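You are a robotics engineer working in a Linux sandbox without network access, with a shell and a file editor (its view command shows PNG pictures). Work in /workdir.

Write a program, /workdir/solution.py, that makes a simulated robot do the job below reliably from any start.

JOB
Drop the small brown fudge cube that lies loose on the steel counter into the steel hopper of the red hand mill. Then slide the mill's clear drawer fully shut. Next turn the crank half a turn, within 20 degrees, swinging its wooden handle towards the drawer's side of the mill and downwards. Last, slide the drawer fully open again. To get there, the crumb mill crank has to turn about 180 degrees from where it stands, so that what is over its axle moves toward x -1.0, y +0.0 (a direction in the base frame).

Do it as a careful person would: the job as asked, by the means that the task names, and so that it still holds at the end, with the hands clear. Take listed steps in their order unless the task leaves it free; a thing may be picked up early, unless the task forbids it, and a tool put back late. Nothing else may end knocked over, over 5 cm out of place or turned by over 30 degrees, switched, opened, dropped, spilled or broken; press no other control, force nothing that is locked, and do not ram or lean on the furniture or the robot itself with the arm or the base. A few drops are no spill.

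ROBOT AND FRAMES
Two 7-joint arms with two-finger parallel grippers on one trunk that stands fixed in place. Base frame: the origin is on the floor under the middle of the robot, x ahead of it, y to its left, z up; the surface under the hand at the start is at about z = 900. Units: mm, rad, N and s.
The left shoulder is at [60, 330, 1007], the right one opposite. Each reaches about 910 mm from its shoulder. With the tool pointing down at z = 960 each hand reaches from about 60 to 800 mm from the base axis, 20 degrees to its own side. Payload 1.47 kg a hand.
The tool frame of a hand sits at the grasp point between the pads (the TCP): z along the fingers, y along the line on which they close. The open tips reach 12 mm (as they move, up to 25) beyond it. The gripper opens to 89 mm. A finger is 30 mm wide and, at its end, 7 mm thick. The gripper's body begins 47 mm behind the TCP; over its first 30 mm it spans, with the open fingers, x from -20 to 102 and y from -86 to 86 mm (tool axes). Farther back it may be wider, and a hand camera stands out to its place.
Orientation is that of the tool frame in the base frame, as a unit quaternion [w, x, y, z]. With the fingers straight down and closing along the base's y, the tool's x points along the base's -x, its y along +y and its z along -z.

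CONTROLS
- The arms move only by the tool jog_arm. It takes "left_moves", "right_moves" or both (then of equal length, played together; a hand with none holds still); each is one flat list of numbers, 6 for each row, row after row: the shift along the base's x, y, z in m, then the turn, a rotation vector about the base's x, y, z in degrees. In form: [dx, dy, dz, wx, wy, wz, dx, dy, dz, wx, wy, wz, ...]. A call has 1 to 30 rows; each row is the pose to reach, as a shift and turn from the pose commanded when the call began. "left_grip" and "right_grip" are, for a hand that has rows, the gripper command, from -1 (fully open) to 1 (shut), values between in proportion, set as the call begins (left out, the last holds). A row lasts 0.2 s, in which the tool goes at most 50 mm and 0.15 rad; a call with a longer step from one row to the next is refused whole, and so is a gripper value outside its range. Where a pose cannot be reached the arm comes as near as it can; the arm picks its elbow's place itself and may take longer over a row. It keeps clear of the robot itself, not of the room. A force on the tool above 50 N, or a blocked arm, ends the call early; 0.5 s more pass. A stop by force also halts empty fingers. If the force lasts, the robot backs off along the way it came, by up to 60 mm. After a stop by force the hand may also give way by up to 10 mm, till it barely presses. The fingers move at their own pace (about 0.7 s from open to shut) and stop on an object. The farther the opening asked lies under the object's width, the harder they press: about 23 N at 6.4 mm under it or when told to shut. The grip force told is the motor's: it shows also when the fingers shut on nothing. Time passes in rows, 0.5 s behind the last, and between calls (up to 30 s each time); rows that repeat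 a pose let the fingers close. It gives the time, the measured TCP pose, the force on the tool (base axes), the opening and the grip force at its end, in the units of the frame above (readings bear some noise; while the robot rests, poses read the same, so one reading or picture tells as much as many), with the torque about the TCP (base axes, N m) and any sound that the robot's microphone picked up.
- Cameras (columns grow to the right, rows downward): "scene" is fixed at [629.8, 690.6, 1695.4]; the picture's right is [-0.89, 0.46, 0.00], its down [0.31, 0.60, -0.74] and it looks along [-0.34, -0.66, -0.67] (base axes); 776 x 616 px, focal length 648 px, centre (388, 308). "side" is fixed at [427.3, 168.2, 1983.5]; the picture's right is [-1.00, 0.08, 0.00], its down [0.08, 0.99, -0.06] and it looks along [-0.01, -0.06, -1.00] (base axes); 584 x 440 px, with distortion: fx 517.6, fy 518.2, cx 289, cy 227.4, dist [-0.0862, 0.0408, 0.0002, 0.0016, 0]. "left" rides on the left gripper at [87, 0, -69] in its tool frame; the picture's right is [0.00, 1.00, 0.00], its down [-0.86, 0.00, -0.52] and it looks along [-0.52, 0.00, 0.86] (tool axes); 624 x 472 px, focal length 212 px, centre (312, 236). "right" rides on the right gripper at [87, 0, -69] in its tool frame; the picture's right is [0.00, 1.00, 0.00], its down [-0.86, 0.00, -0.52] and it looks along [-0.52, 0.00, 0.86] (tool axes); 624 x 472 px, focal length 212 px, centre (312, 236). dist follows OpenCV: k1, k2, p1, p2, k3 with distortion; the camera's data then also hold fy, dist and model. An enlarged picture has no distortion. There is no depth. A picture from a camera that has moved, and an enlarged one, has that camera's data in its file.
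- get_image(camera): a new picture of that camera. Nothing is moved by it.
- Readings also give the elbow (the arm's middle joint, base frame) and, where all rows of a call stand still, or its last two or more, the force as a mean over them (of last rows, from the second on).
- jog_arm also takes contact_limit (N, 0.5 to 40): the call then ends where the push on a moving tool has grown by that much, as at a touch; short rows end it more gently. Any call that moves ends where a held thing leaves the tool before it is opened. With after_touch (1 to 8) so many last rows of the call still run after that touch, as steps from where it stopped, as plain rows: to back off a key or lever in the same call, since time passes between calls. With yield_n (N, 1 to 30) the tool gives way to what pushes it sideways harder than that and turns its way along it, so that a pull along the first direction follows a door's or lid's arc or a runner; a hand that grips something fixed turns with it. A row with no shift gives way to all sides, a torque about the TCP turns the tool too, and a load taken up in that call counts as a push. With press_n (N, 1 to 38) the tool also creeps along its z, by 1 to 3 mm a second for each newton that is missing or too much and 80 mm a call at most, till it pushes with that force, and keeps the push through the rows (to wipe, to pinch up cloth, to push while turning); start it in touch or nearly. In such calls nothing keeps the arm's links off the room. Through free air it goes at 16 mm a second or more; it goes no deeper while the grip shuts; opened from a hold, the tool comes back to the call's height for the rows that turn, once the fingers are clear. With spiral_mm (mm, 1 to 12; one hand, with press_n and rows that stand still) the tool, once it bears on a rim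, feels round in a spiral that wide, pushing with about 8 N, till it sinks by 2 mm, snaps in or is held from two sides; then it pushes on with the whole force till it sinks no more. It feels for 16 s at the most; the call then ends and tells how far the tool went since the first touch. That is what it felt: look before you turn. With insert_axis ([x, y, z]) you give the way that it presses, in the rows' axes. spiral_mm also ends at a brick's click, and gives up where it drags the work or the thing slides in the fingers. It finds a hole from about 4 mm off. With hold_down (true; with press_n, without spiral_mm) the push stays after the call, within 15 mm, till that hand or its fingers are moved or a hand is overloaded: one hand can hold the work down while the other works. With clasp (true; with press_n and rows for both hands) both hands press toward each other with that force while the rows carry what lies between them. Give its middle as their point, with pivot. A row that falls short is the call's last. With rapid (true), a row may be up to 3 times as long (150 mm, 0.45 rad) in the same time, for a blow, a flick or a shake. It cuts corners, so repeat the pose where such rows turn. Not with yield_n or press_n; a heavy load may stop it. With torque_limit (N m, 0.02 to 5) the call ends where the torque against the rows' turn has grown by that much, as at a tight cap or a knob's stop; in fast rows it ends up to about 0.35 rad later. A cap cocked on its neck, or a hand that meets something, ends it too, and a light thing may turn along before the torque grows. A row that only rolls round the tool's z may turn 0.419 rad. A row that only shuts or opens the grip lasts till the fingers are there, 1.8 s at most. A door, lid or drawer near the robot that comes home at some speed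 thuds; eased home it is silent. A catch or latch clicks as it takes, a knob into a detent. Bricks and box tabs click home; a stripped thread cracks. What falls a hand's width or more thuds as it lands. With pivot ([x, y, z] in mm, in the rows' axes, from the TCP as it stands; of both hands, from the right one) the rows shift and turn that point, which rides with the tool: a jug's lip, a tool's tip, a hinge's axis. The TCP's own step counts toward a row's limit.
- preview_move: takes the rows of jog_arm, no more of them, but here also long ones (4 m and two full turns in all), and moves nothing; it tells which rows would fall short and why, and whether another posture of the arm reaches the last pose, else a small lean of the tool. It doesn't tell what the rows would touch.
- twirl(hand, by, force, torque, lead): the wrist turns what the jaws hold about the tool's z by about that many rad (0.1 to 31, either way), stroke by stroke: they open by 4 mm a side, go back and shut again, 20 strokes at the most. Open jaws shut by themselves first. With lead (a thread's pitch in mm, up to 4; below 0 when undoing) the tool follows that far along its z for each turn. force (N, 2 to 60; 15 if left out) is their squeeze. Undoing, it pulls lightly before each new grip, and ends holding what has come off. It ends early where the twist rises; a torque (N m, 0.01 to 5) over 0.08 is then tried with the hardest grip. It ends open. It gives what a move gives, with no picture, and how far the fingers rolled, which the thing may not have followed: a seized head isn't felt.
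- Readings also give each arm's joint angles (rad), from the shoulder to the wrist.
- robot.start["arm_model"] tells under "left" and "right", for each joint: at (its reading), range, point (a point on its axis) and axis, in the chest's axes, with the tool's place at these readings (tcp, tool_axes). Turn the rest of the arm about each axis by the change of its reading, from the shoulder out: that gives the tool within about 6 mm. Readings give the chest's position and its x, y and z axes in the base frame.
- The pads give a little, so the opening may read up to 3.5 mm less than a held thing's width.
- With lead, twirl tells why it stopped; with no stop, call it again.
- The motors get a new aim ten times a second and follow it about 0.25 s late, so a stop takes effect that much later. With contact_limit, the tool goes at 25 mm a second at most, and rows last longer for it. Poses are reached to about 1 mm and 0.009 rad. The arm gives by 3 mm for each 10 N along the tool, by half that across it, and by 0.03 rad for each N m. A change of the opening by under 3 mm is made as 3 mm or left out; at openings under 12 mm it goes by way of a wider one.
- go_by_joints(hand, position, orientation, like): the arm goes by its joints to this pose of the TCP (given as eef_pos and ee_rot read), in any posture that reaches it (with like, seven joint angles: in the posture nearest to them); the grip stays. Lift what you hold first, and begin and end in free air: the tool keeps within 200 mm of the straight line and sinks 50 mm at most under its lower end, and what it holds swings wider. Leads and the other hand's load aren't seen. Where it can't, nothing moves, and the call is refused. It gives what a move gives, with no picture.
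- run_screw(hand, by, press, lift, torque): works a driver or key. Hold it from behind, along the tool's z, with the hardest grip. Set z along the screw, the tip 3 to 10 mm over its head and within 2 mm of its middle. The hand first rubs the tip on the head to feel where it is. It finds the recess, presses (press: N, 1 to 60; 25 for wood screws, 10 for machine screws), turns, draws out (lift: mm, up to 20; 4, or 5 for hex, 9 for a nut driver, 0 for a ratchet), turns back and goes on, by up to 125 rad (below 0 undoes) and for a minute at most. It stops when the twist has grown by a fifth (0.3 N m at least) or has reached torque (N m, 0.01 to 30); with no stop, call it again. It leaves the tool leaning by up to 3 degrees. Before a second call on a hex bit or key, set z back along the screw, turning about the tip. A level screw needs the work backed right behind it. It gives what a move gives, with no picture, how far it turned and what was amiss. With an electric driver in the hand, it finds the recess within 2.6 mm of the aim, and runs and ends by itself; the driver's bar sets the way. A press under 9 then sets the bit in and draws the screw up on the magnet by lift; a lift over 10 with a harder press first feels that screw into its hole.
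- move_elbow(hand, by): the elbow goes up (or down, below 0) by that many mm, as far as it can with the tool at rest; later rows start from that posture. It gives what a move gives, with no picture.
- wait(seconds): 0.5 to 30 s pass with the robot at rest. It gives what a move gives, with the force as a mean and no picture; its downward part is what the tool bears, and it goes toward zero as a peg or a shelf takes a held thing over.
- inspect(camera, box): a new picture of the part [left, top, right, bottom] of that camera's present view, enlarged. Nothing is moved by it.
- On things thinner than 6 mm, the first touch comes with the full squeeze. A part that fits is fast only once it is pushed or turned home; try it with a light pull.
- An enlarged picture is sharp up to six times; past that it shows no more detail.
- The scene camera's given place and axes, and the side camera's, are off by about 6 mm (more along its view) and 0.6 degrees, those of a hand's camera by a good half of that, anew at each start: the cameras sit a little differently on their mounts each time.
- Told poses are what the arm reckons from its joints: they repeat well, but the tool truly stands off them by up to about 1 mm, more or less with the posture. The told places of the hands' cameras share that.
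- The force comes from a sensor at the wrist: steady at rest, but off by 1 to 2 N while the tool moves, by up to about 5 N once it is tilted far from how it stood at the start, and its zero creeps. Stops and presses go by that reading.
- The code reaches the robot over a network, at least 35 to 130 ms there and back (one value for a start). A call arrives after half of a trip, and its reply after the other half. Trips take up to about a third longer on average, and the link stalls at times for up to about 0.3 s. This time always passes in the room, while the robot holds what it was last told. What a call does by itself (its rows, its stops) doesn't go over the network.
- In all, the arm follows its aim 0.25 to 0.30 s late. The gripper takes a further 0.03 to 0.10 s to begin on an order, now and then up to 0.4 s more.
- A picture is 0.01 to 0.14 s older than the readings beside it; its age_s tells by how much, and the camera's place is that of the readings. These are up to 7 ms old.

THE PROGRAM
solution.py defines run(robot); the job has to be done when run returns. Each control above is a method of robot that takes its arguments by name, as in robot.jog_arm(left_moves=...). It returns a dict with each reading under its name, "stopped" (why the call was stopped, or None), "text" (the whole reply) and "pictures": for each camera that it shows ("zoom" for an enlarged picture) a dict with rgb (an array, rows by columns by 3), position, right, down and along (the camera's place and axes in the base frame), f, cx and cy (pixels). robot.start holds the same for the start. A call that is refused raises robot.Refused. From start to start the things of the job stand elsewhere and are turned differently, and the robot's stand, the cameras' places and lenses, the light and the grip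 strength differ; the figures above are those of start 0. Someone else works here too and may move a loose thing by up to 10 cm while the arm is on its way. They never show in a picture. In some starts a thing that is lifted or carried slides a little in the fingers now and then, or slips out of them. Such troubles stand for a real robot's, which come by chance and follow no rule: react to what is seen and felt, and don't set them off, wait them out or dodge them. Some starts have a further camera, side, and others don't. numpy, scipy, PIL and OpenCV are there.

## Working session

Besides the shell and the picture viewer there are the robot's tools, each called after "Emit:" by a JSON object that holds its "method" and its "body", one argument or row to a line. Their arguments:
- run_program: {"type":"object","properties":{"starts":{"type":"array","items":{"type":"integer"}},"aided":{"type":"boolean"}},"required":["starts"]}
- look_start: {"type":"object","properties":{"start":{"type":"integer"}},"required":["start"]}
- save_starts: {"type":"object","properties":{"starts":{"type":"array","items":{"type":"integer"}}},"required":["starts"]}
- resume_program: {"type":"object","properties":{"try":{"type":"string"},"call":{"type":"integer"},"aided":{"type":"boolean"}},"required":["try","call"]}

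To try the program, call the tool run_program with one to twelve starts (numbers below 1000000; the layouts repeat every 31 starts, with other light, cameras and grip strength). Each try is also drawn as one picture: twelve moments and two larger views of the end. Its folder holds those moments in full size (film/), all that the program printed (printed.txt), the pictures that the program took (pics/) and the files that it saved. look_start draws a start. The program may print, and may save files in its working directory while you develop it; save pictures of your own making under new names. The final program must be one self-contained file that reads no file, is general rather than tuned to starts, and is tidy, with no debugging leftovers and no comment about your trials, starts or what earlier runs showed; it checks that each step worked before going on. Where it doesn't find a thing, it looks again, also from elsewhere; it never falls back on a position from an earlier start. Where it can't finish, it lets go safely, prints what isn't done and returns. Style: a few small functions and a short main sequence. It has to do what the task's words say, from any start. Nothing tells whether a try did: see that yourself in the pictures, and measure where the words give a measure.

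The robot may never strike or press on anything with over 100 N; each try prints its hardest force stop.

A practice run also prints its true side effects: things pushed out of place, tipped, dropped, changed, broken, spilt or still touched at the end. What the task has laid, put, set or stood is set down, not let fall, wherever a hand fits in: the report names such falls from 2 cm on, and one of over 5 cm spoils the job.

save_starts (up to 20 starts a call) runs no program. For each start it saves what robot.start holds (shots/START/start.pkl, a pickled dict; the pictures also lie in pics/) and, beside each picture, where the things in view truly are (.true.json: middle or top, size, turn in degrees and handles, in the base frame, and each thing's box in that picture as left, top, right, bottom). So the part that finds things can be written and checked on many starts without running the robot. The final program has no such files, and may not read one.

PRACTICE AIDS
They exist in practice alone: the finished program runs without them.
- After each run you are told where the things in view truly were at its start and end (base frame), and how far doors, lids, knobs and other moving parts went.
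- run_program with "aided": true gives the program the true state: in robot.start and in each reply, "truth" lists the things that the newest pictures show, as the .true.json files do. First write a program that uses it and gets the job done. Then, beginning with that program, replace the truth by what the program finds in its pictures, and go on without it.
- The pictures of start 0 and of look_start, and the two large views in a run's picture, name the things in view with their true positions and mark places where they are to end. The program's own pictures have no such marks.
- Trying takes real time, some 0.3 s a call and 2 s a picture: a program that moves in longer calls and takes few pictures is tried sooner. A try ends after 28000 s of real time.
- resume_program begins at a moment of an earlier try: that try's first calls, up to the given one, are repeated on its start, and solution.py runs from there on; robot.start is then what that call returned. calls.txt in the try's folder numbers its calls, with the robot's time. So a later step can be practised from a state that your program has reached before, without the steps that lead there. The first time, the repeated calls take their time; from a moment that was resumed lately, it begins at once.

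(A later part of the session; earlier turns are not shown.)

Emit:
{"method": "run_program", "body": {
  "starts": [6200,6201,6202,6203,6204,6205,6206,6207,6208,6209,6210]
}}

```text
start 6200: the program ran to its end; ended at 170 s after 81 calls; force stops 0; side effects: none; picture: runs/053_start6200/film.png
truly, at the start (base frame, mm): fudge piece middle [360.0, 363.0, 908.0], turned 171.0 degrees; crumb mill hopper top [530.0, 120.0, 1065.0], turned -90.0 degrees; crumb mill drawer middle [426.0, 120.0, 939.0], slid to 90.0 (shut 0.0, open 90.0); crumb mill crank middle [530.0, 107.0, 1036.0], turned to 0.0 degrees (shut 0.0, open 360.0); juice beaker middle [428.0, -250.0, 937.0], turned -180.0 degrees; citrus press lever middle [665.0, -440.0, 1280.0], turned to 80.0 degrees (shut 80.0, open 0.0); citrus press middle [590.0, -440.0, 1007.0], turned -90.0 degrees; crumb mill middle [530.0, 120.0, 1017.0], turned -90.0 degrees
truly, at the end (base frame, mm): fudge piece middle [517.0, 111.0, 1070.0], turned 180.0 degrees; crumb mill hopper top [530.0, 120.0, 1065.0], turned -90.0 degrees; crumb mill drawer middle [426.0, 120.0, 939.0], slid to 90.0 (shut 0.0, open 90.0); crumb mill crank middle [530.0, 107.0, 1024.0], turned to 184.4 degrees (shut 0.0, open 360.0); citrus press lever middle [665.0, -440.0, 1280.0], turned to 80.0 degrees (shut 80.0, open 0.0); juice beaker middle [428.0, -250.0, 937.0], turned -180.0 degrees; induction plate heat dial middle [489.0, 440.0, 937.0], turned to 210.0 degrees (shut 210.0, open 0.0); crumb mill middle [530.0, 120.0, 1017.0], turned -90.0 degrees
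truly, parts that move: crumb mill drawer slides from 0 (shut) to 90 (open) mm: 90 at the start, -0 to 90 on the way, 90 at the end; crumb mill crank turns from 0 (shut) to 360 (open) degrees: 0 at the start, 0 to 184.4 on the way, 184.4 at the end; citrus press lever turns from 80 (shut) to 0 (open) degrees: 80 at the start, 80 to 80 on the way, 80 at the end; induction plate heat dial turns from 210 (shut) to 0 (open) degrees: 210 at the start, 210 to 210 on the way, 210 at the end; sugar cupboard door turns from 0 (shut) to 110 (open) degrees: 0 at the start, 0 to 0 on the way, 0 at the end; whisk drawer slides from 0 (shut) to 595 (open) mm: 0 at the start, 0 to 0 on the way, 0 at the end
feed_hopper: the fingers missed the cube
Done.

start 6201: the program ran to its end; ended at 132 s after 59 calls; force stops 0; side effects: none; picture: runs/053_start6201/film.png
truly, at the start (base frame, mm): fudge piece middle [386.0, 200.0, 908.0], turned -116.0 degrees; crumb mill hopper top [580.0, 20.0, 1065.0], turned -90.0 degrees; crumb mill drawer middle [476.0, 20.0, 939.0], slid to 90.0 (shut 0.0, open 90.0); crumb mill crank middle [580.0, 6.0, 1036.0], turned to 0.0 degrees (shut 0.0, open 360.0)
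truly, at the end (base frame, mm): fudge piece middle [557.0, 19.0, 1069.0], turned -90.0 degrees; crumb mill hopper top [580.0, 20.0, 1065.0], turned -90.0 degrees; crumb mill drawer middle [476.0, 20.0, 939.0], slid to 90.0 (shut 0.0, open 90.0); crumb mill crank middle [580.0, 6.0, 1024.0], turned to 176.2 degrees (shut 0.0, open 360.0); juice beaker middle [478.0, -350.0, 937.0], turned 180.0 degrees; induction plate heat dial middle [539.0, 340.0, 937.0], turned to 210.0 degrees (shut 210.0, open 0.0)
truly, parts that move: crumb mill drawer slides from 0 (shut) to 90 (open) mm: 90 at the start, -0 to 90 on the way, 90 at the end; crumb mill crank turns from 0 (shut) to 360 (open) degrees: 0 at the start, 0 to 176.2 on the way, 176.2 at the end; induction plate heat dial turns from 210 (shut) to 0 (open) degrees: 210 at the start, 210 to 210 on the way, 210 at the end; sugar cupboard door turns from 0 (shut) to 110 (open) degrees: 0 at the start, 0 to 0 on the way, 0 at the end; citrus press lever turns from 80 (shut) to 0 (open) degrees: 80 at the start, 80 to 80 on the way, 80 at the end; whisk drawer slides from 0 (shut) to 595 (open) mm: 0 at the start, 0 to 0 on the way, 0 at the end
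Done.

start 6202: the program ran to its end; ended at 134 s after 60 calls; force stops 0; side effects: none; picture: runs/053_start6202/film.png
truly, at the start (base frame, mm): fudge piece middle [507.0, 70.0, 908.0], turned 50.0 degrees; crumb mill hopper top [480.0, -80.0, 1065.0], turned -90.0 degrees; crumb mill drawer middle [376.0, -80.0, 939.0], slid to 90.0 (shut 0.0, open 90.0); crumb mill crank middle [480.0, -94.0, 1036.0], turned to 0.0 degrees (shut 0.0, open 360.0); crumb mill middle [480.0, -80.0, 1017.0], turned -90.0 degrees
truly, at the end (base frame, mm): fudge piece middle [466.0, -83.0, 1070.0], turned 0.0 degrees; crumb mill hopper top [480.0, -80.0, 1065.0], turned -90.0 degrees; crumb mill drawer middle [376.0, -80.0, 939.0], slid to 90.0 (shut 0.0, open 90.0); crumb mill crank middle [479.0, -94.0, 1024.0], turned to 175.6 degrees (shut 0.0, open 360.0); juice beaker middle [378.0, -450.0, 937.0], turned 180.0 degrees; induction plate heat dial middle [439.0, 240.0, 937.0], turned to 210.0 degrees (shut 210.0, open 0.0); crumb mill middle [480.0, -80.0, 1017.0], turned -90.0 degrees; citrus press lever middle [615.0, -640.0, 1280.0], turned to 80.0 degrees (shut 80.0, open 0.0)
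truly, parts that move: crumb mill drawer slides from 0 (shut) to 90 (open) mm: 90 at the start, -0 to 90 on the way, 90 at the end; crumb mill crank turns from 0 (shut) to 360 (open) degrees: 0 at the start, 0 to 175.6 on the way, 175.6 at the end; induction plate heat dial turns from 210 (shut) to 0 (open) degrees: 210 at the start, 210 to 210 on the way, 210 at the end; citrus press lever turns from 80 (shut) to 0 (open) degrees: 80 at the start, 80 to 80 on the way, 80 at the end; whisk drawer slides from 0 (shut) to 595 (open) mm: 0 at the start, 0 to 0 on the way, 0 at the end
Done.

start 6203: the program ran to its end; ended at 142 s after 61 calls; force stops 0; side effects: none; picture: runs/053_start6203/film.png
truly, at the start (base frame, mm): fudge piece middle [376.0, 173.0, 908.0], turned -34.0 degrees; crumb mill hopper top [530.0, 70.0, 1065.0], turned -90.0 degrees; crumb mill drawer middle [426.0, 70.0, 939.0], slid to 90.0 (shut 0.0, open 90.0); crumb mill crank middle [530.0, 57.0, 1036.0], turned to 0.0 degrees (shut 0.0, open 360.0); crumb mill middle [530.0, 70.0, 1017.0], turned -90.0 degrees
truly, at the end (base frame, mm): fudge piece middle [516.0, 80.0, 1070.0], turned 0.0 degrees; crumb mill hopper top [530.0, 70.0, 1065.0], turned -90.0 degrees; crumb mill drawer middle [426.0, 70.0, 939.0], slid to 90.0 (shut 0.0, open 90.0); crumb mill crank middle [530.0, 57.0, 1024.0], turned to 180.1 degrees (shut 0.0, open 360.0); juice beaker middle [428.0, -300.0, 937.0], turned -180.0 degrees; citrus press lever middle [665.0, -490.0, 1280.0], turned to 80.0 degrees (shut 80.0, open 0.0); induction plate heat dial middle [489.0, 390.0, 937.0], turned to 210.0 degrees (shut 210.0, open 0.0)
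truly, parts that move: crumb mill drawer slides from 0 (shut) to 90 (open) mm: 90 at the start, -0 to 90 on the way, 90 at the end; crumb mill crank turns from 0 (shut) to 360 (open) degrees: 0 at the start, 0 to 180.1 on the way, 180.1 at the end; induction plate heat dial turns from 210 (shut) to 0 (open) degrees: 210 at the start, 210 to 210 on the way, 210 at the end; citrus press lever turns from 80 (shut) to 0 (open) degrees: 80 at the start, 80 to 80 on the way, 80 at the end; sugar cupboard door turns from 0 (shut) to 110 (open) degrees: 0 at the start, 0 to 0 on the way, 0 at the end; whisk drawer slides from 0 (shut) to 595 (open) mm: 0 at the start, 0 to 0 on the way, 0 at the end
Done.

start 6204: the program ran to its end; ended at 181 s after 84 calls; force stops 0; side effects: none; picture: runs/053_start6204/film.png
truly, at the start (base frame, mm): fudge piece middle [492.0, 460.0, 908.0], turned 126.0 degrees; crumb mill hopper top [580.0, 120.0, 1065.0], turned -90.0 degrees; crumb mill drawer middle [476.0, 120.0, 939.0], slid to 90.0 (shut 0.0, open 90.0); crumb mill crank middle [580.0, 107.0, 1036.0], turned to 0.0 degrees (shut 0.0, open 360.0); juice beaker middle [478.0, -250.0, 937.0], turned -180.0 degrees; citrus press lever middle [715.0, -440.0, 1280.0], turned to 80.0 degrees (shut 80.0, open 0.0)
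truly, at the end (base frame, mm): fudge piece middle [603.0, 128.0, 1069.0], turned -180.0 degrees; crumb mill hopper top [580.0, 120.0, 1065.0], turned -90.0 degrees; crumb mill drawer middle [476.0, 120.0, 939.0], slid to 90.0 (shut 0.0, open 90.0); crumb mill crank middle [580.0, 107.0, 1024.0], turned to 184.9 degrees (shut 0.0, open 360.0); juice beaker middle [478.0, -250.0, 937.0], turned -180.0 degrees; citrus press lever middle [715.0, -440.0, 1280.0], turned to 80.0 degrees (shut 80.0, open 0.0); induction plate heat dial middle [539.0, 440.0, 937.0], turned to 210.0 degrees (shut 210.0, open 0.0)
truly, parts that move: crumb mill drawer slides from 0 (shut) to 90 (open) mm: 90 at the start, -0 to 90 on the way, 90 at the end; crumb mill crank turns from 0 (shut) to 360 (open) degrees: 0 at the start, 0 to 184.9 on the way, 184.9 at the end; citrus press lever turns from 80 (shut) to 0 (open) degrees: 80 at the start, 80 to 80 on the way, 80 at the end; induction plate heat dial turns from 210 (shut) to 0 (open) degrees: 210 at the start, 210 to 210 on the way, 210 at the end; whisk drawer slides from 0 (shut) to 595 (open) mm: 0 at the start, 0 to 0 on the way, 0 at the end
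feed_hopper: the cube slipped from the fingers
Done.

start 6205: the program ran to its end; ended at 178 s after 82 calls; force stops 0; side effects: none; picture: runs/053_start6205/film.png
truly, at the start (base frame, mm): fudge piece middle [726.0, 283.0, 908.0], turned -24.0 degrees; crumb mill hopper top [580.0, 120.0, 1065.0], turned -90.0 degrees; crumb mill drawer middle [476.0, 120.0, 939.0], slid to 90.0 (shut 0.0, open 90.0); crumb mill crank middle [580.0, 107.0, 1036.0], turned to 0.0 degrees (shut 0.0, open 360.0)
truly, at the end (base frame, mm): fudge piece middle [561.0, 104.0, 1070.0], turned -35.0 degrees; crumb mill hopper top [580.0, 120.0, 1065.0], turned -90.0 degrees; crumb mill drawer middle [476.0, 120.0, 939.0], slid to 90.0 (shut 0.0, open 90.0); crumb mill crank middle [580.0, 107.0, 1024.0], turned to 184.2 degrees (shut 0.0, open 360.0); juice beaker middle [478.0, -250.0, 937.0], turned -180.0 degrees; citrus press lever middle [715.0, -440.0, 1280.0], turned to 80.0 degrees (shut 80.0, open 0.0); induction plate heat dial middle [539.0, 440.0, 937.0], turned to 210.0 degrees (shut 210.0, open 0.0)
truly, parts that move: crumb mill drawer slides from 0 (shut) to 90 (open) mm: 90 at the start, -0 to 90 on the way, 90 at the end; crumb mill crank turns from 0 (shut) to 360 (open) degrees: 0 at the start, 0 to 184.2 on the way, 184.2 at the end; induction plate heat dial turns from 210 (shut) to 0 (open) degrees: 210 at the start, 210 to 210 on the way, 210 at the end; citrus press lever turns from 80 (shut) to 0 (open) degrees: 80 at the start, 80 to 80 on the way, 80 at the end; whisk drawer slides from 0 (shut) to 595 (open) mm: 0 at the start, 0 to 0 on the way, 0 at the end
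feed_hopper: the fingers missed the cube
Done.

start 6206: the program ran to its end; ended at 139 s after 59 calls; force stops 0; side effects: none; picture: runs/053_start6206/film.png
truly, at the start (base frame, mm): fudge piece middle [390.0, 505.0, 908.0], turned -137.0 degrees; crumb mill drawer middle [476.0, 120.0, 939.0], slid to 90.0 (shut 0.0, open 90.0); crumb mill crank middle [580.0, 106.0, 1036.0], turned to 0.0 degrees (shut 0.0, open 360.0)
truly, at the end (base frame, mm): fudge piece middle [561.0, 116.0, 1070.0], turned -136.0 degrees; crumb mill hopper top [580.0, 120.0, 1065.0], turned -90.0 degrees; crumb mill drawer middle [476.0, 120.0, 939.0], slid to 90.0 (shut 0.0, open 90.0); crumb mill crank middle [580.0, 106.0, 1024.0], turned to 178.0 degrees (shut 0.0, open 360.0); juice beaker middle [478.0, -250.0, 937.0], turned 180.0 degrees; citrus press lever middle [715.0, -440.0, 1280.0], turned to 80.0 degrees (shut 80.0, open 0.0); induction plate heat dial middle [539.0, 440.0, 937.0], turned to 210.0 degrees (shut 210.0, open 0.0)
truly, parts that move: crumb mill drawer slides from 0 (shut) to 90 (open) mm: 90 at the start, -0 to 90 on the way, 90 at the end; crumb mill crank turns from 0 (shut) to 360 (open) degrees: 0 at the start, 0 to 178 on the way, 178 at the end; induction plate heat dial turns from 210 (shut) to 0 (open) degrees: 210 at the start, 210 to 210 on the way, 210 at the end; citrus press lever turns from 80 (shut) to 0 (open) degrees: 80 at the start, 80 to 80 on the way, 80 at the end; whisk drawer slides from 0 (shut) to 595 (open) mm: 0 at the start, 0 to 0 on the way, 0 at the end
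Done.

start 6207: the program ran to its end; ended at 130 s after 57 calls; force stops 0; side effects: none; picture: runs/053_start6207/film.png
truly, at the start (base frame, mm): fudge piece middle [735.0, -100.0, 908.0], turned 87.0 degrees; crumb mill hopper top [730.0, -230.0, 1065.0], turned -90.0 degrees; crumb mill drawer middle [626.0, -230.0, 939.0], slid to 90.0 (shut 0.0, open 90.0); crumb mill crank middle [730.0, -244.0, 1036.0], turned to 0.0 degrees (shut 0.0, open 360.0); saucepan lid middle [716.0, 592.0, 1015.0], turned -80.0 degrees
truly, at the end (base frame, mm): fudge piece middle [711.0, -233.0, 1070.0], turned 134.0 degrees; crumb mill hopper top [730.0, -230.0, 1065.0], turned -90.0 degrees; crumb mill drawer middle [626.0, -230.0, 939.0], slid to 90.0 (shut 0.0, open 90.0); crumb mill crank middle [730.0, -244.0, 1024.0], turned to 181.3 degrees (shut 0.0, open 360.0)
truly, parts that move: crumb mill drawer slides from 0 (shut) to 90 (open) mm: 90 at the start, -0 to 90 on the way, 90 at the end; crumb mill crank turns from 0 (shut) to 360 (open) degrees: 0 at the start, 0 to 181.3 on the way, 181.3 at the end; induction plate heat dial turns from 210 (shut) to 0 (open) degrees: 210 at the start, 210 to 210 on the way, 210 at the end; citrus press lever turns from 80 (shut) to 0 (open) degrees: 80 at the start, 80 to 80 on the way, 80 at the end; whisk drawer slides from 0 (shut) to 595 (open) mm: 0 at the start, 0 to 0 on the way, 0 at the end
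Done.

start 6208: the program ran to its end; ended at 133 s after 59 calls; force stops 0; side effects: none; picture: runs/053_start6208/film.png
truly, at the start (base frame, mm): fudge piece middle [438.0, 277.0, 908.0], turned -72.0 degrees; crumb mill hopper top [580.0, 120.0, 1065.0], turned -90.0 degrees; crumb mill drawer middle [476.0, 120.0, 939.0], slid to 90.0 (shut 0.0, open 90.0); crumb mill crank middle [580.0, 107.0, 1036.0], turned to 0.0 degrees (shut 0.0, open 360.0)
truly, at the end (base frame, mm): fudge piece middle [567.0, 110.0, 1070.0], turned -87.0 degrees; crumb mill hopper top [580.0, 120.0, 1065.0], turned -90.0 degrees; crumb mill drawer middle [476.0, 120.0, 939.0], slid to 90.0 (shut 0.0, open 90.0); crumb mill crank middle [581.0, 107.0, 1024.0], turned to 185.2 degrees (shut 0.0, open 360.0); juice beaker middle [478.0, -250.0, 937.0], turned -180.0 degrees; citrus press lever middle [715.0, -440.0, 1280.0], turned to 80.0 degrees (shut 80.0, open 0.0); induction plate heat dial middle [539.0, 440.0, 937.0], turned to 210.0 degrees (shut 210.0, open 0.0)
truly, parts that move: crumb mill drawer slides from 0 (shut) to 90 (open) mm: 90 at the start, -0 to 90 on the way, 90 at the end; crumb mill crank turns from 0 (shut) to 360 (open) degrees: 0 at the start, 0 to 185.2 on the way, 185.2 at the end; induction plate heat dial turns from 210 (shut) to 0 (open) degrees: 210 at the start, 210 to 210 on the way, 210 at the end; citrus press lever turns from 80 (shut) to 0 (open) degrees: 80 at the start, 80 to 80 on the way, 80 at the end; sugar cupboard door turns from 0 (shut) to 110 (open) degrees: 0 at the start, 0 to 0 on the way, 0 at the end; whisk drawer slides from 0 (shut) to 595 (open) mm: 0 at the start, 0 to 0 on the way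, 0 at the end
Done.

start 6209: the program ran to its end; ended at 132 s after 60 calls; force stops 0; side effects: none; picture: runs/053_start6209/film.png
truly, at the start (base frame, mm): fudge piece middle [411.0, 168.0, 908.0], turned -156.0 degrees; crumb mill hopper top [530.0, 70.0, 1065.0], turned -90.0 degrees; crumb mill drawer middle [426.0, 70.0, 939.0], slid to 90.0 (shut 0.0, open 90.0); crumb mill crank middle [530.0, 56.0, 1036.0], turned to 0.0 degrees (shut 0.0, open 360.0); crumb mill middle [530.0, 70.0, 1017.0], turned -90.0 degrees
truly, at the end (base frame, mm): fudge piece middle [514.0, 78.0, 1073.0], turned 180.0 degrees; crumb mill hopper top [530.0, 70.0, 1065.0], turned -90.0 degrees; crumb mill drawer middle [426.0, 70.0, 939.0], slid to 90.0 (shut 0.0, open 90.0); crumb mill crank middle [530.0, 56.0, 1024.0], turned to 182.2 degrees (shut 0.0, open 360.0); juice beaker middle [428.0, -300.0, 937.0], turned 180.0 degrees; citrus press lever middle [665.0, -490.0, 1280.0], turned to 80.0 degrees (shut 80.0, open 0.0); induction plate heat dial middle [489.0, 390.0, 937.0], turned to 210.0 degrees (shut 210.0, open 0.0)
truly, parts that move: crumb mill drawer slides from 0 (shut) to 90 (open) mm: 90 at the start, -0 to 90 on the way, 90 at the end; crumb mill crank turns from 0 (shut) to 360 (open) degrees: 0 at the start, 0 to 182.2 on the way, 182.2 at the end; induction plate heat dial turns from 210 (shut) to 0 (open) degrees: 210 at the start, 210 to 210 on the way, 210 at the end; citrus press lever turns from 80 (shut) to 0 (open) degrees: 80 at the start, 80 to 80 on the way, 80 at the end; sugar cupboard door turns from 0 (shut) to 110 (open) degrees: 0 at the start, 0 to 0 on the way, 0 at the end; whisk drawer slides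 from 0 (shut) to 595 (open) mm: 0 at the start, 0 to 0 on the way, 0 at the end
Done.

start 6210: the program ran to its end; ended at 143 s after 63 calls; force stops 0; side effects: none; picture: runs/053_start6210/film.png
truly, at the start (base frame, mm): fudge piece middle [495.0, 504.0, 908.0], turned 117.0 degrees; crumb mill hopper top [580.0, 120.0, 1065.0], turned -90.0 degrees; crumb mill drawer middle [476.0, 120.0, 939.0], slid to 90.0 (shut 0.0, open 90.0); crumb mill crank middle [580.0, 107.0, 1036.0], turned to 0.0 degrees (shut 0.0, open 360.0)
truly, at the end (base frame, mm): fudge piece middle [603.0, 110.0, 1069.0], turned 90.0 degrees; crumb mill hopper top [580.0, 120.0, 1065.0], turned -90.0 degrees; crumb mill drawer middle [476.0, 120.0, 939.0], slid to 90.0 (shut 0.0, open 90.0); crumb mill crank middle [580.0, 107.0, 1024.0], turned to 181.8 degrees (shut 0.0, open 360.0); juice beaker middle [478.0, -250.0, 937.0], turned -180.0 degrees; citrus press lever middle [715.0, -440.0, 1280.0], turned to 80.0 degrees (shut 80.0, open 0.0); induction plate heat dial middle [539.0, 440.0, 937.0], turned to 210.0 degrees (shut 210.0, open 0.0)
truly, parts that move: crumb mill drawer slides from 0 (shut) to 90 (open) mm: 90 at the start, -0 to 90 on the way, 90 at the end; crumb mill crank turns from 0 (shut) to 360 (open) degrees: 0 at the start, 0 to 181.8 on the way, 181.8 at the end; induction plate heat dial turns from 210 (shut) to 0 (open) degrees: 210 at the start, 210 to 210 on the way, 210 at the end; citrus press lever turns from 80 (shut) to 0 (open) degrees: 80 at the start, 80 to 80 on the way, 80 at the end; whisk drawer slides from 0 (shut) to 595 (open) mm: 0 at the start, 0 to 0 on the way, 0 at the end
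Done.
```

Emit:
{"method": "run_program", "body": {
  "starts": [6211,6212,6213,6214,6215,6216,6217,6218,6219,6220]
}}

```text
start 6211: the program ran to its end; ended at 135 s after 60 calls; force stops 0; side effects: none; picture: runs/054_start6211/film.png
truly, at the start (base frame, mm): fudge piece middle [693.0, 191.0, 908.0], turned -155.0 degrees; crumb mill drawer middle [426.0, 20.0, 939.0], slid to 90.0 (shut 0.0, open 90.0); crumb mill crank middle [530.0, 6.0, 1036.0], turned to 0.0 degrees (shut 0.0, open 360.0); crumb mill middle [530.0, 20.0, 1017.0], turned -90.0 degrees
truly, at the end (base frame, mm): fudge piece middle [517.0, 11.0, 1070.0], turned -90.0 degrees; crumb mill hopper top [530.0, 20.0, 1065.0], turned -90.0 degrees; crumb mill drawer middle [426.0, 20.0, 939.0], slid to 90.0 (shut 0.0, open 90.0); crumb mill crank middle [530.0, 6.0, 1024.0], turned to 184.3 degrees (shut 0.0, open 360.0); juice beaker middle [428.0, -350.0, 937.0], turned 180.0 degrees; induction plate heat dial middle [489.0, 340.0, 937.0], turned to 210.0 degrees (shut 210.0, open 0.0); citrus press lever middle [665.0, -540.0, 1280.0], turned to 80.0 degrees (shut 80.0, open 0.0)
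truly, parts that move: crumb mill drawer slides from 0 (shut) to 90 (open) mm: 90 at the start, -0 to 90 on the way, 90 at the end; crumb mill crank turns from 0 (shut) to 360 (open) degrees: 0 at the start, 0 to 184.3 on the way, 184.3 at the end; induction plate heat dial turns from 210 (shut) to 0 (open) degrees: 210 at the start, 210 to 210 on the way, 210 at the end; citrus press lever turns from 80 (shut) to 0 (open) degrees: 80 at the start, 80 to 80 on the way, 80 at the end; whisk drawer slides from 0 (shut) to 595 (open) mm: 0 at the start, 0 to 0 on the way, 0 at the end
Done.

start 6212: the program ran to its end; ended at 138 s after 60 calls; force stops 0; side effects: none; picture: runs/054_start6212/film.png
truly, at the start (base frame, mm): fudge piece middle [584.0, 161.0, 908.0], turned -51.0 degrees; crumb mill hopper top [580.0, 20.0, 1065.0], turned -90.0 degrees; crumb mill drawer middle [476.0, 20.0, 939.0], slid to 90.0 (shut 0.0, open 90.0); crumb mill crank middle [580.0, 6.0, 1036.0], turned to 0.0 degrees (shut 0.0, open 360.0)
truly, at the end (base frame, mm): fudge piece middle [566.0, 17.0, 1070.0], turned 0.0 degrees; crumb mill hopper top [580.0, 20.0, 1065.0], turned -90.0 degrees; crumb mill drawer middle [476.0, 20.0, 939.0], slid to 90.0 (shut 0.0, open 90.0); crumb mill crank middle [580.0, 6.0, 1024.0], turned to 179.2 degrees (shut 0.0, open 360.0); juice beaker middle [478.0, -350.0, 937.0], turned 180.0 degrees; induction plate heat dial middle [539.0, 340.0, 937.0], turned to 210.0 degrees (shut 210.0, open 0.0)
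truly, parts that move: crumb mill drawer slides from 0 (shut) to 90 (open) mm: 90 at the start, -0 to 90 on the way, 90 at the end; crumb mill crank turns from 0 (shut) to 360 (open) degrees: 0 at the start, 0 to 179.2 on the way, 179.2 at the end; induction plate heat dial turns from 210 (shut) to 0 (open) degrees: 210 at the start, 210 to 210 on the way, 210 at the end; citrus press lever turns from 80 (shut) to 0 (open) degrees: 80 at the start, 80 to 80 on the way, 80 at the end; whisk drawer slides from 0 (shut) to 595 (open) mm: 0 at the start, 0 to 0 on the way, 0 at the end
Done.

start 6213: the program ran to its end; ended at 132 s after 60 calls; force stops 0; side effects: none; picture: runs/054_start6213/film.png
truly, at the start (base frame, mm): fudge piece middle [351.0, 164.0, 908.0], turned -172.0 degrees; crumb mill hopper top [530.0, 70.0, 1065.0], turned -90.0 degrees; crumb mill drawer middle [426.0, 70.0, 939.0], slid to 90.0 (shut 0.0, open 90.0); crumb mill crank middle [530.0, 56.0, 1036.0], turned to 0.0 degrees (shut 0.0, open 360.0); crumb mill middle [530.0, 70.0, 1017.0], turned -90.0 degrees
truly, at the end (base frame, mm): fudge piece middle [509.0, 71.0, 1073.0], turned 3.0 degrees; crumb mill hopper top [530.0, 70.0, 1065.0], turned -90.0 degrees; crumb mill drawer middle [426.0, 70.0, 939.0], slid to 90.0 (shut 0.0, open 90.0); crumb mill crank middle [530.0, 56.0, 1024.0], turned to 178.9 degrees (shut 0.0, open 360.0); juice beaker middle [428.0, -300.0, 937.0], turned 180.0 degrees; citrus press lever middle [665.0, -490.0, 1280.0], turned to 80.0 degrees (shut 80.0, open 0.0); induction plate heat dial middle [489.0, 390.0, 937.0], turned to 210.0 degrees (shut 210.0, open 0.0)
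truly, parts that move: crumb mill drawer slides from 0 (shut) to 90 (open) mm: 90 at the start, -0 to 90 on the way, 90 at the end; crumb mill crank turns from 0 (shut) to 360 (open) degrees: 0 at the start, 0 to 178.9 on the way, 178.9 at the end; induction plate heat dial turns from 210 (shut) to 0 (open) degrees: 210 at the start, 210 to 210 on the way, 210 at the end; citrus press lever turns from 80 (shut) to 0 (open) degrees: 80 at the start, 80 to 80 on the way, 80 at the end; sugar cupboard door turns from 0 (shut) to 110 (open) degrees: 0 at the start, 0 to 0 on the way, 0 at the end; whisk drawer slides from 0 (shut) to 595 (open) mm: 0 at the start, 0 to 0 on the way, 0 at the end
Done.

start 6214: the program ran to its end; ended at 136 s after 63 calls; force stops 0; side effects: none; picture: runs/054_start6214/film.png
truly, at the start (base frame, mm): fudge piece middle [503.0, 228.0, 908.0], turned -107.0 degrees; crumb mill hopper top [530.0, 20.0, 1065.0], turned -90.0 degrees; crumb mill drawer middle [426.0, 20.0, 939.0], slid to 90.0 (shut 0.0, open 90.0); crumb mill crank middle [530.0, 6.0, 1036.0], turned to 0.0 degrees (shut 0.0, open 360.0); crumb mill middle [530.0, 20.0, 1017.0], turned -90.0 degrees
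truly, at the end (base frame, mm): fudge piece middle [516.0, 18.0, 1070.0], turned 180.0 degrees; crumb mill hopper top [530.0, 20.0, 1065.0], turned -90.0 degrees; crumb mill drawer middle [426.0, 20.0, 939.0], slid to 90.0 (shut 0.0, open 90.0); crumb mill crank middle [530.0, 6.0, 1024.0], turned to 180.3 degrees (shut 0.0, open 360.0); juice beaker middle [428.0, -350.0, 937.0], turned 180.0 degrees; induction plate heat dial middle [489.0, 340.0, 937.0], turned to 210.0 degrees (shut 210.0, open 0.0); citrus press lever middle [665.0, -540.0, 1280.0], turned to 80.0 degrees (shut 80.0, open 0.0)
truly, parts that move: crumb mill drawer slides from 0 (shut) to 90 (open) mm: 90 at the start, -0 to 90 on the way, 90 at the end; crumb mill crank turns from 0 (shut) to 360 (open) degrees: 0 at the start, 0 to 180.3 on the way, 180.3 at the end; induction plate heat dial turns from 210 (shut) to 0 (open) degrees: 210 at the start, 210 to 210 on the way, 210 at the end; citrus press lever turns from 80 (shut) to 0 (open) degrees: 80 at the start, 80 to 80 on the way, 80 at the end; whisk drawer slides from 0 (shut) to 595 (open) mm: 0 at the start, 0 to 0 on the way, 0 at the end
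Done.

start 6215: the program ran to its end; ended at 174 s after 81 calls; force stops 0; side effects: none; picture: runs/054_start6215/film.png
truly, at the start (base frame, mm): fudge piece middle [459.0, 238.0, 908.0], turned 80.0 degrees; crumb mill hopper top [580.0, 120.0, 1065.0], turned -90.0 degrees; crumb mill drawer middle [476.0, 120.0, 939.0], slid to 90.0 (shut 0.0, open 90.0); crumb mill crank middle [580.0, 106.0, 1036.0], turned to 0.0 degrees (shut 0.0, open 360.0)
truly, at the end (base frame, mm): fudge piece middle [556.0, 132.0, 1071.0], turned 90.0 degrees; crumb mill hopper top [580.0, 120.0, 1065.0], turned -90.0 degrees; crumb mill drawer middle [476.0, 120.0, 939.0], slid to 90.0 (shut 0.0, open 90.0); crumb mill crank middle [580.0, 106.0, 1024.0], turned to 182.6 degrees (shut 0.0, open 360.0); juice beaker middle [478.0, -250.0, 937.0], turned 180.0 degrees; citrus press lever middle [715.0, -440.0, 1280.0], turned to 80.0 degrees (shut 80.0, open 0.0); induction plate heat dial middle [539.0, 440.0, 937.0], turned to 210.0 degrees (shut 210.0, open 0.0)
truly, parts that move: crumb mill drawer slides from 0 (shut) to 90 (open) mm: 90 at the start, -0 to 90 on the way, 90 at the end; crumb mill crank turns from 0 (shut) to 360 (open) degrees: 0 at the start, 0 to 182.6 on the way, 182.6 at the end; induction plate heat dial turns from 210 (shut) to 0 (open) degrees: 210 at the start, 210 to 210 on the way, 210 at the end; citrus press lever turns from 80 (shut) to 0 (open) degrees: 80 at the start, 80 to 80 on the way, 80 at the end; sugar cupboard door turns from 0 (shut) to 110 (open) degrees: 0 at the start, 0 to 0 on the way, 0 at the end; whisk drawer slides from 0 (shut) to 595 (open) mm: 0 at the start, 0 to 0 on the way, 0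 at the end
feed_hopper: the fingers missed the cube
Done.

start 6216: the program ran to its end; ended at 205 s after 97 calls; force stops 0; side effects: none; picture: runs/054_start6216/film.png
truly, at the start (base frame, mm): fudge piece middle [619.0, 243.0, 908.0], turned -142.0 degrees; crumb mill hopper top [580.0, 20.0, 1065.0], turned -90.0 degrees; crumb mill drawer middle [476.0, 20.0, 939.0], slid to 90.0 (shut 0.0, open 90.0); crumb mill crank middle [580.0, 6.0, 1036.0], turned to 0.0 degrees (shut 0.0, open 360.0)
truly, at the end (base frame, mm): fudge piece middle [567.0, 6.0, 1070.0], turned 0.0 degrees; crumb mill hopper top [580.0, 20.0, 1065.0], turned -90.0 degrees; crumb mill drawer middle [476.0, 20.0, 939.0], slid to 90.0 (shut 0.0, open 90.0); crumb mill crank middle [580.0, 6.0, 1024.0], turned to 182.2 degrees (shut 0.0, open 360.0); juice beaker middle [478.0, -350.0, 937.0], turned 180.0 degrees; induction plate heat dial middle [539.0, 340.0, 937.0], turned to 210.0 degrees (shut 210.0, open 0.0)
truly, parts that move: crumb mill drawer slides from 0 (shut) to 90 (open) mm: 90 at the start, -0 to 90 on the way, 90 at the end; crumb mill crank turns from 0 (shut) to 360 (open) degrees: 0 at the start, 0 to 182.2 on the way, 182.2 at the end; induction plate heat dial turns from 210 (shut) to 0 (open) degrees: 210 at the start, 210 to 210 on the way, 210 at the end; citrus press lever turns from 80 (shut) to 0 (open) degrees: 80 at the start, 80 to 80 on the way, 80 at the end; whisk drawer slides from 0 (shut) to 595 (open) mm: 0 at the start, 0 to 0 on the way, 0 at the end
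feed_hopper: the cube slipped from the fingers
feed_hopper: the cube could not be taken where it lay, and was drawn aside
Done.

start 6217: the program ran to its end; ended at 139 s after 61 calls; force stops 0; side effects: none; picture: runs/054_start6217/film.png
truly, at the start (base frame, mm): fudge piece middle [628.0, 218.0, 908.0], turned -138.0 degrees; crumb mill hopper top [530.0, 70.0, 1065.0], turned -90.0 degrees; crumb mill drawer middle [426.0, 70.0, 939.0], slid to 90.0 (shut 0.0, open 90.0); crumb mill crank middle [530.0, 56.0, 1036.0], turned to 0.0 degrees (shut 0.0, open 360.0); crumb mill middle [530.0, 70.0, 1017.0], turned -90.0 degrees
truly, at the end (base frame, mm): fudge piece middle [516.0, 86.0, 1070.0], turned 180.0 degrees; crumb mill hopper top [530.0, 70.0, 1065.0], turned -90.0 degrees; crumb mill drawer middle [426.0, 70.0, 939.0], slid to 90.0 (shut 0.0, open 90.0); crumb mill crank middle [531.0, 56.0, 1024.0], turned to 185.6 degrees (shut 0.0, open 360.0); juice beaker middle [428.0, -300.0, 937.0], turned 180.0 degrees; citrus press lever middle [665.0, -490.0, 1280.0], turned to 80.0 degrees (shut 80.0, open 0.0); induction plate heat dial middle [489.0, 390.0, 937.0], turned to 210.0 degrees (shut 210.0, open 0.0)
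truly, parts that move: crumb mill drawer slides from 0 (shut) to 90 (open) mm: 90 at the start, -0 to 90 on the way, 90 at the end; crumb mill crank turns from 0 (shut) to 360 (open) degrees: 0 at the start, 0 to 185.6 on the way, 185.6 at the end; induction plate heat dial turns from 210 (shut) to 0 (open) degrees: 210 at the start, 210 to 210 on the way, 210 at the end; citrus press lever turns from 80 (shut) to 0 (open) degrees: 80 at the start, 80 to 80 on the way, 80 at the end; whisk drawer slides from 0 (shut) to 595 (open) mm: 0 at the start, 0 to 0 on the way, 0 at the end
Done.

start 6218: the program ran to its end; ended at 132 s after 59 calls; force stops 0; side effects: none; picture: runs/054_start6218/film.png
truly, at the start (base frame, mm): fudge piece middle [539.0, 178.0, 908.0], turned -16.0 degrees; crumb mill hopper top [530.0, 20.0, 1065.0], turned -90.0 degrees; crumb mill drawer middle [426.0, 20.0, 939.0], slid to 90.0 (shut 0.0, open 90.0); crumb mill crank middle [530.0, 6.0, 1036.0], turned to 0.0 degrees (shut 0.0, open 360.0); crumb mill middle [530.0, 20.0, 1017.0], turned -90.0 degrees
truly, at the end (base frame, mm): fudge piece middle [516.0, 13.0, 1070.0], turned 0.0 degrees; crumb mill hopper top [530.0, 20.0, 1065.0], turned -90.0 degrees; crumb mill drawer middle [426.0, 20.0, 939.0], slid to 90.0 (shut 0.0, open 90.0); crumb mill crank middle [530.0, 6.0, 1024.0], turned to 179.9 degrees (shut 0.0, open 360.0); juice beaker middle [428.0, -350.0, 937.0], turned 180.0 degrees; induction plate heat dial middle [489.0, 340.0, 937.0], turned to 210.0 degrees (shut 210.0, open 0.0); citrus press lever middle [665.0, -540.0, 1280.0], turned to 80.0 degrees (shut 80.0, open 0.0)
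truly, parts that move: crumb mill drawer slides from 0 (shut) to 90 (open) mm: 90 at the start, -0 to 90 on the way, 90 at the end; crumb mill crank turns from 0 (shut) to 360 (open) degrees: 0 at the start, 0 to 179.9 on the way, 179.9 at the end; induction plate heat dial turns from 210 (shut) to 0 (open) degrees: 210 at the start, 210 to 210 on the way, 210 at the end; citrus press lever turns from 80 (shut) to 0 (open) degrees: 80 at the start, 80 to 80 on the way, 80 at the end; whisk drawer slides from 0 (shut) to 595 (open) mm: 0 at the start, 0 to 0 on the way, 0 at the end
Done.

start 6219: the program ran to its end; ended at 128 s after 59 calls; force stops 0; side effects: none; picture: runs/054_start6219/film.png
truly, at the start (base frame, mm): fudge piece middle [483.0, 152.0, 908.0], turned -60.0 degrees; crumb mill hopper top [580.0, 20.0, 1065.0], turned -90.0 degrees; crumb mill drawer middle [476.0, 20.0, 939.0], slid to 90.0 (shut 0.0, open 90.0); crumb mill crank middle [580.0, 6.0, 1036.0], turned to 0.0 degrees (shut 0.0, open 360.0)
truly, at the end (base frame, mm): fudge piece middle [596.0, 14.0, 1072.0], turned 0.0 degrees; crumb mill hopper top [580.0, 20.0, 1065.0], turned -90.0 degrees; crumb mill drawer middle [476.0, 20.0, 939.0], slid to 90.0 (shut 0.0, open 90.0); crumb mill crank middle [580.0, 6.0, 1024.0], turned to 179.4 degrees (shut 0.0, open 360.0); juice beaker middle [478.0, -350.0, 937.0], turned 180.0 degrees; induction plate heat dial middle [539.0, 340.0, 937.0], turned to 210.0 degrees (shut 210.0, open 0.0)
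truly, parts that move: crumb mill drawer slides from 0 (shut) to 90 (open) mm: 90 at the start, -0 to 90 on the way, 90 at the end; crumb mill crank turns from 0 (shut) to 360 (open) degrees: 0 at the start, 0 to 179.4 on the way, 179.4 at the end; induction plate heat dial turns from 210 (shut) to 0 (open) degrees: 210 at the start, 210 to 210 on the way, 210 at the end; sugar cupboard door turns from 0 (shut) to 110 (open) degrees: 0 at the start, 0 to 0 on the way, 0 at the end; citrus press lever turns from 80 (shut) to 0 (open) degrees: 80 at the start, 80 to 80 on the way, 80 at the end; whisk drawer slides from 0 (shut) to 595 (open) mm: 0 at the start, 0 to 0 on the way, 0 at the end
Done.

start 6220: the program ran to its end; ended at 136 s after 59 calls; force stops 0; side effects: none; picture: runs/054_start6220/film.png
truly, at the start (base frame, mm): fudge piece middle [465.0, 174.0, 908.0], turned -134.0 degrees; crumb mill hopper top [580.0, 70.0, 1065.0], turned -90.0 degrees; crumb mill drawer middle [476.0, 70.0, 939.0], slid to 90.0 (shut 0.0, open 90.0); crumb mill crank middle [580.0, 57.0, 1036.0], turned to 0.0 degrees (shut 0.0, open 360.0)
truly, at the end (base frame, mm): fudge piece middle [604.0, 48.0, 1071.0], turned 93.0 degrees; crumb mill hopper top [580.0, 70.0, 1065.0], turned -90.0 degrees; crumb mill drawer middle [476.0, 70.0, 939.0], slid to 90.0 (shut 0.0, open 90.0); crumb mill crank middle [580.0, 57.0, 1024.0], turned to 183.4 degrees (shut 0.0, open 360.0); juice beaker middle [478.0, -300.0, 937.0], turned -180.0 degrees; induction plate heat dial middle [539.0, 390.0, 937.0], turned to 210.0 degrees (shut 210.0, open 0.0); citrus press lever middle [715.0, -490.0, 1280.0], turned to 80.0 degrees (shut 80.0, open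 0.0)
truly, parts that move: crumb mill drawer slides from 0 (shut) to 90 (open) mm: 90 at the start, -0 to 90 on the way, 90 at the end; crumb mill crank turns from 0 (shut) to 360 (open) degrees: 0 at the start, 0 to 183.4 on the way, 183.4 at the end; induction plate heat dial turns from 210 (shut) to 0 (open) degrees: 210 at the start, 210 to 210 on the way, 210 at the end; citrus press lever turns from 80 (shut) to 0 (open) degrees: 80 at the start, 80 to 80 on the way, 80 at the end; sugar cupboard door turns from 0 (shut) to 110 (open) degrees: 0 at the start, 0 to 0 on the way, 0 at the end; whisk drawer slides from 0 (shut) to 595 (open) mm: 0 at the start, 0 to 0 on the way, 0 at the end
Done.
```

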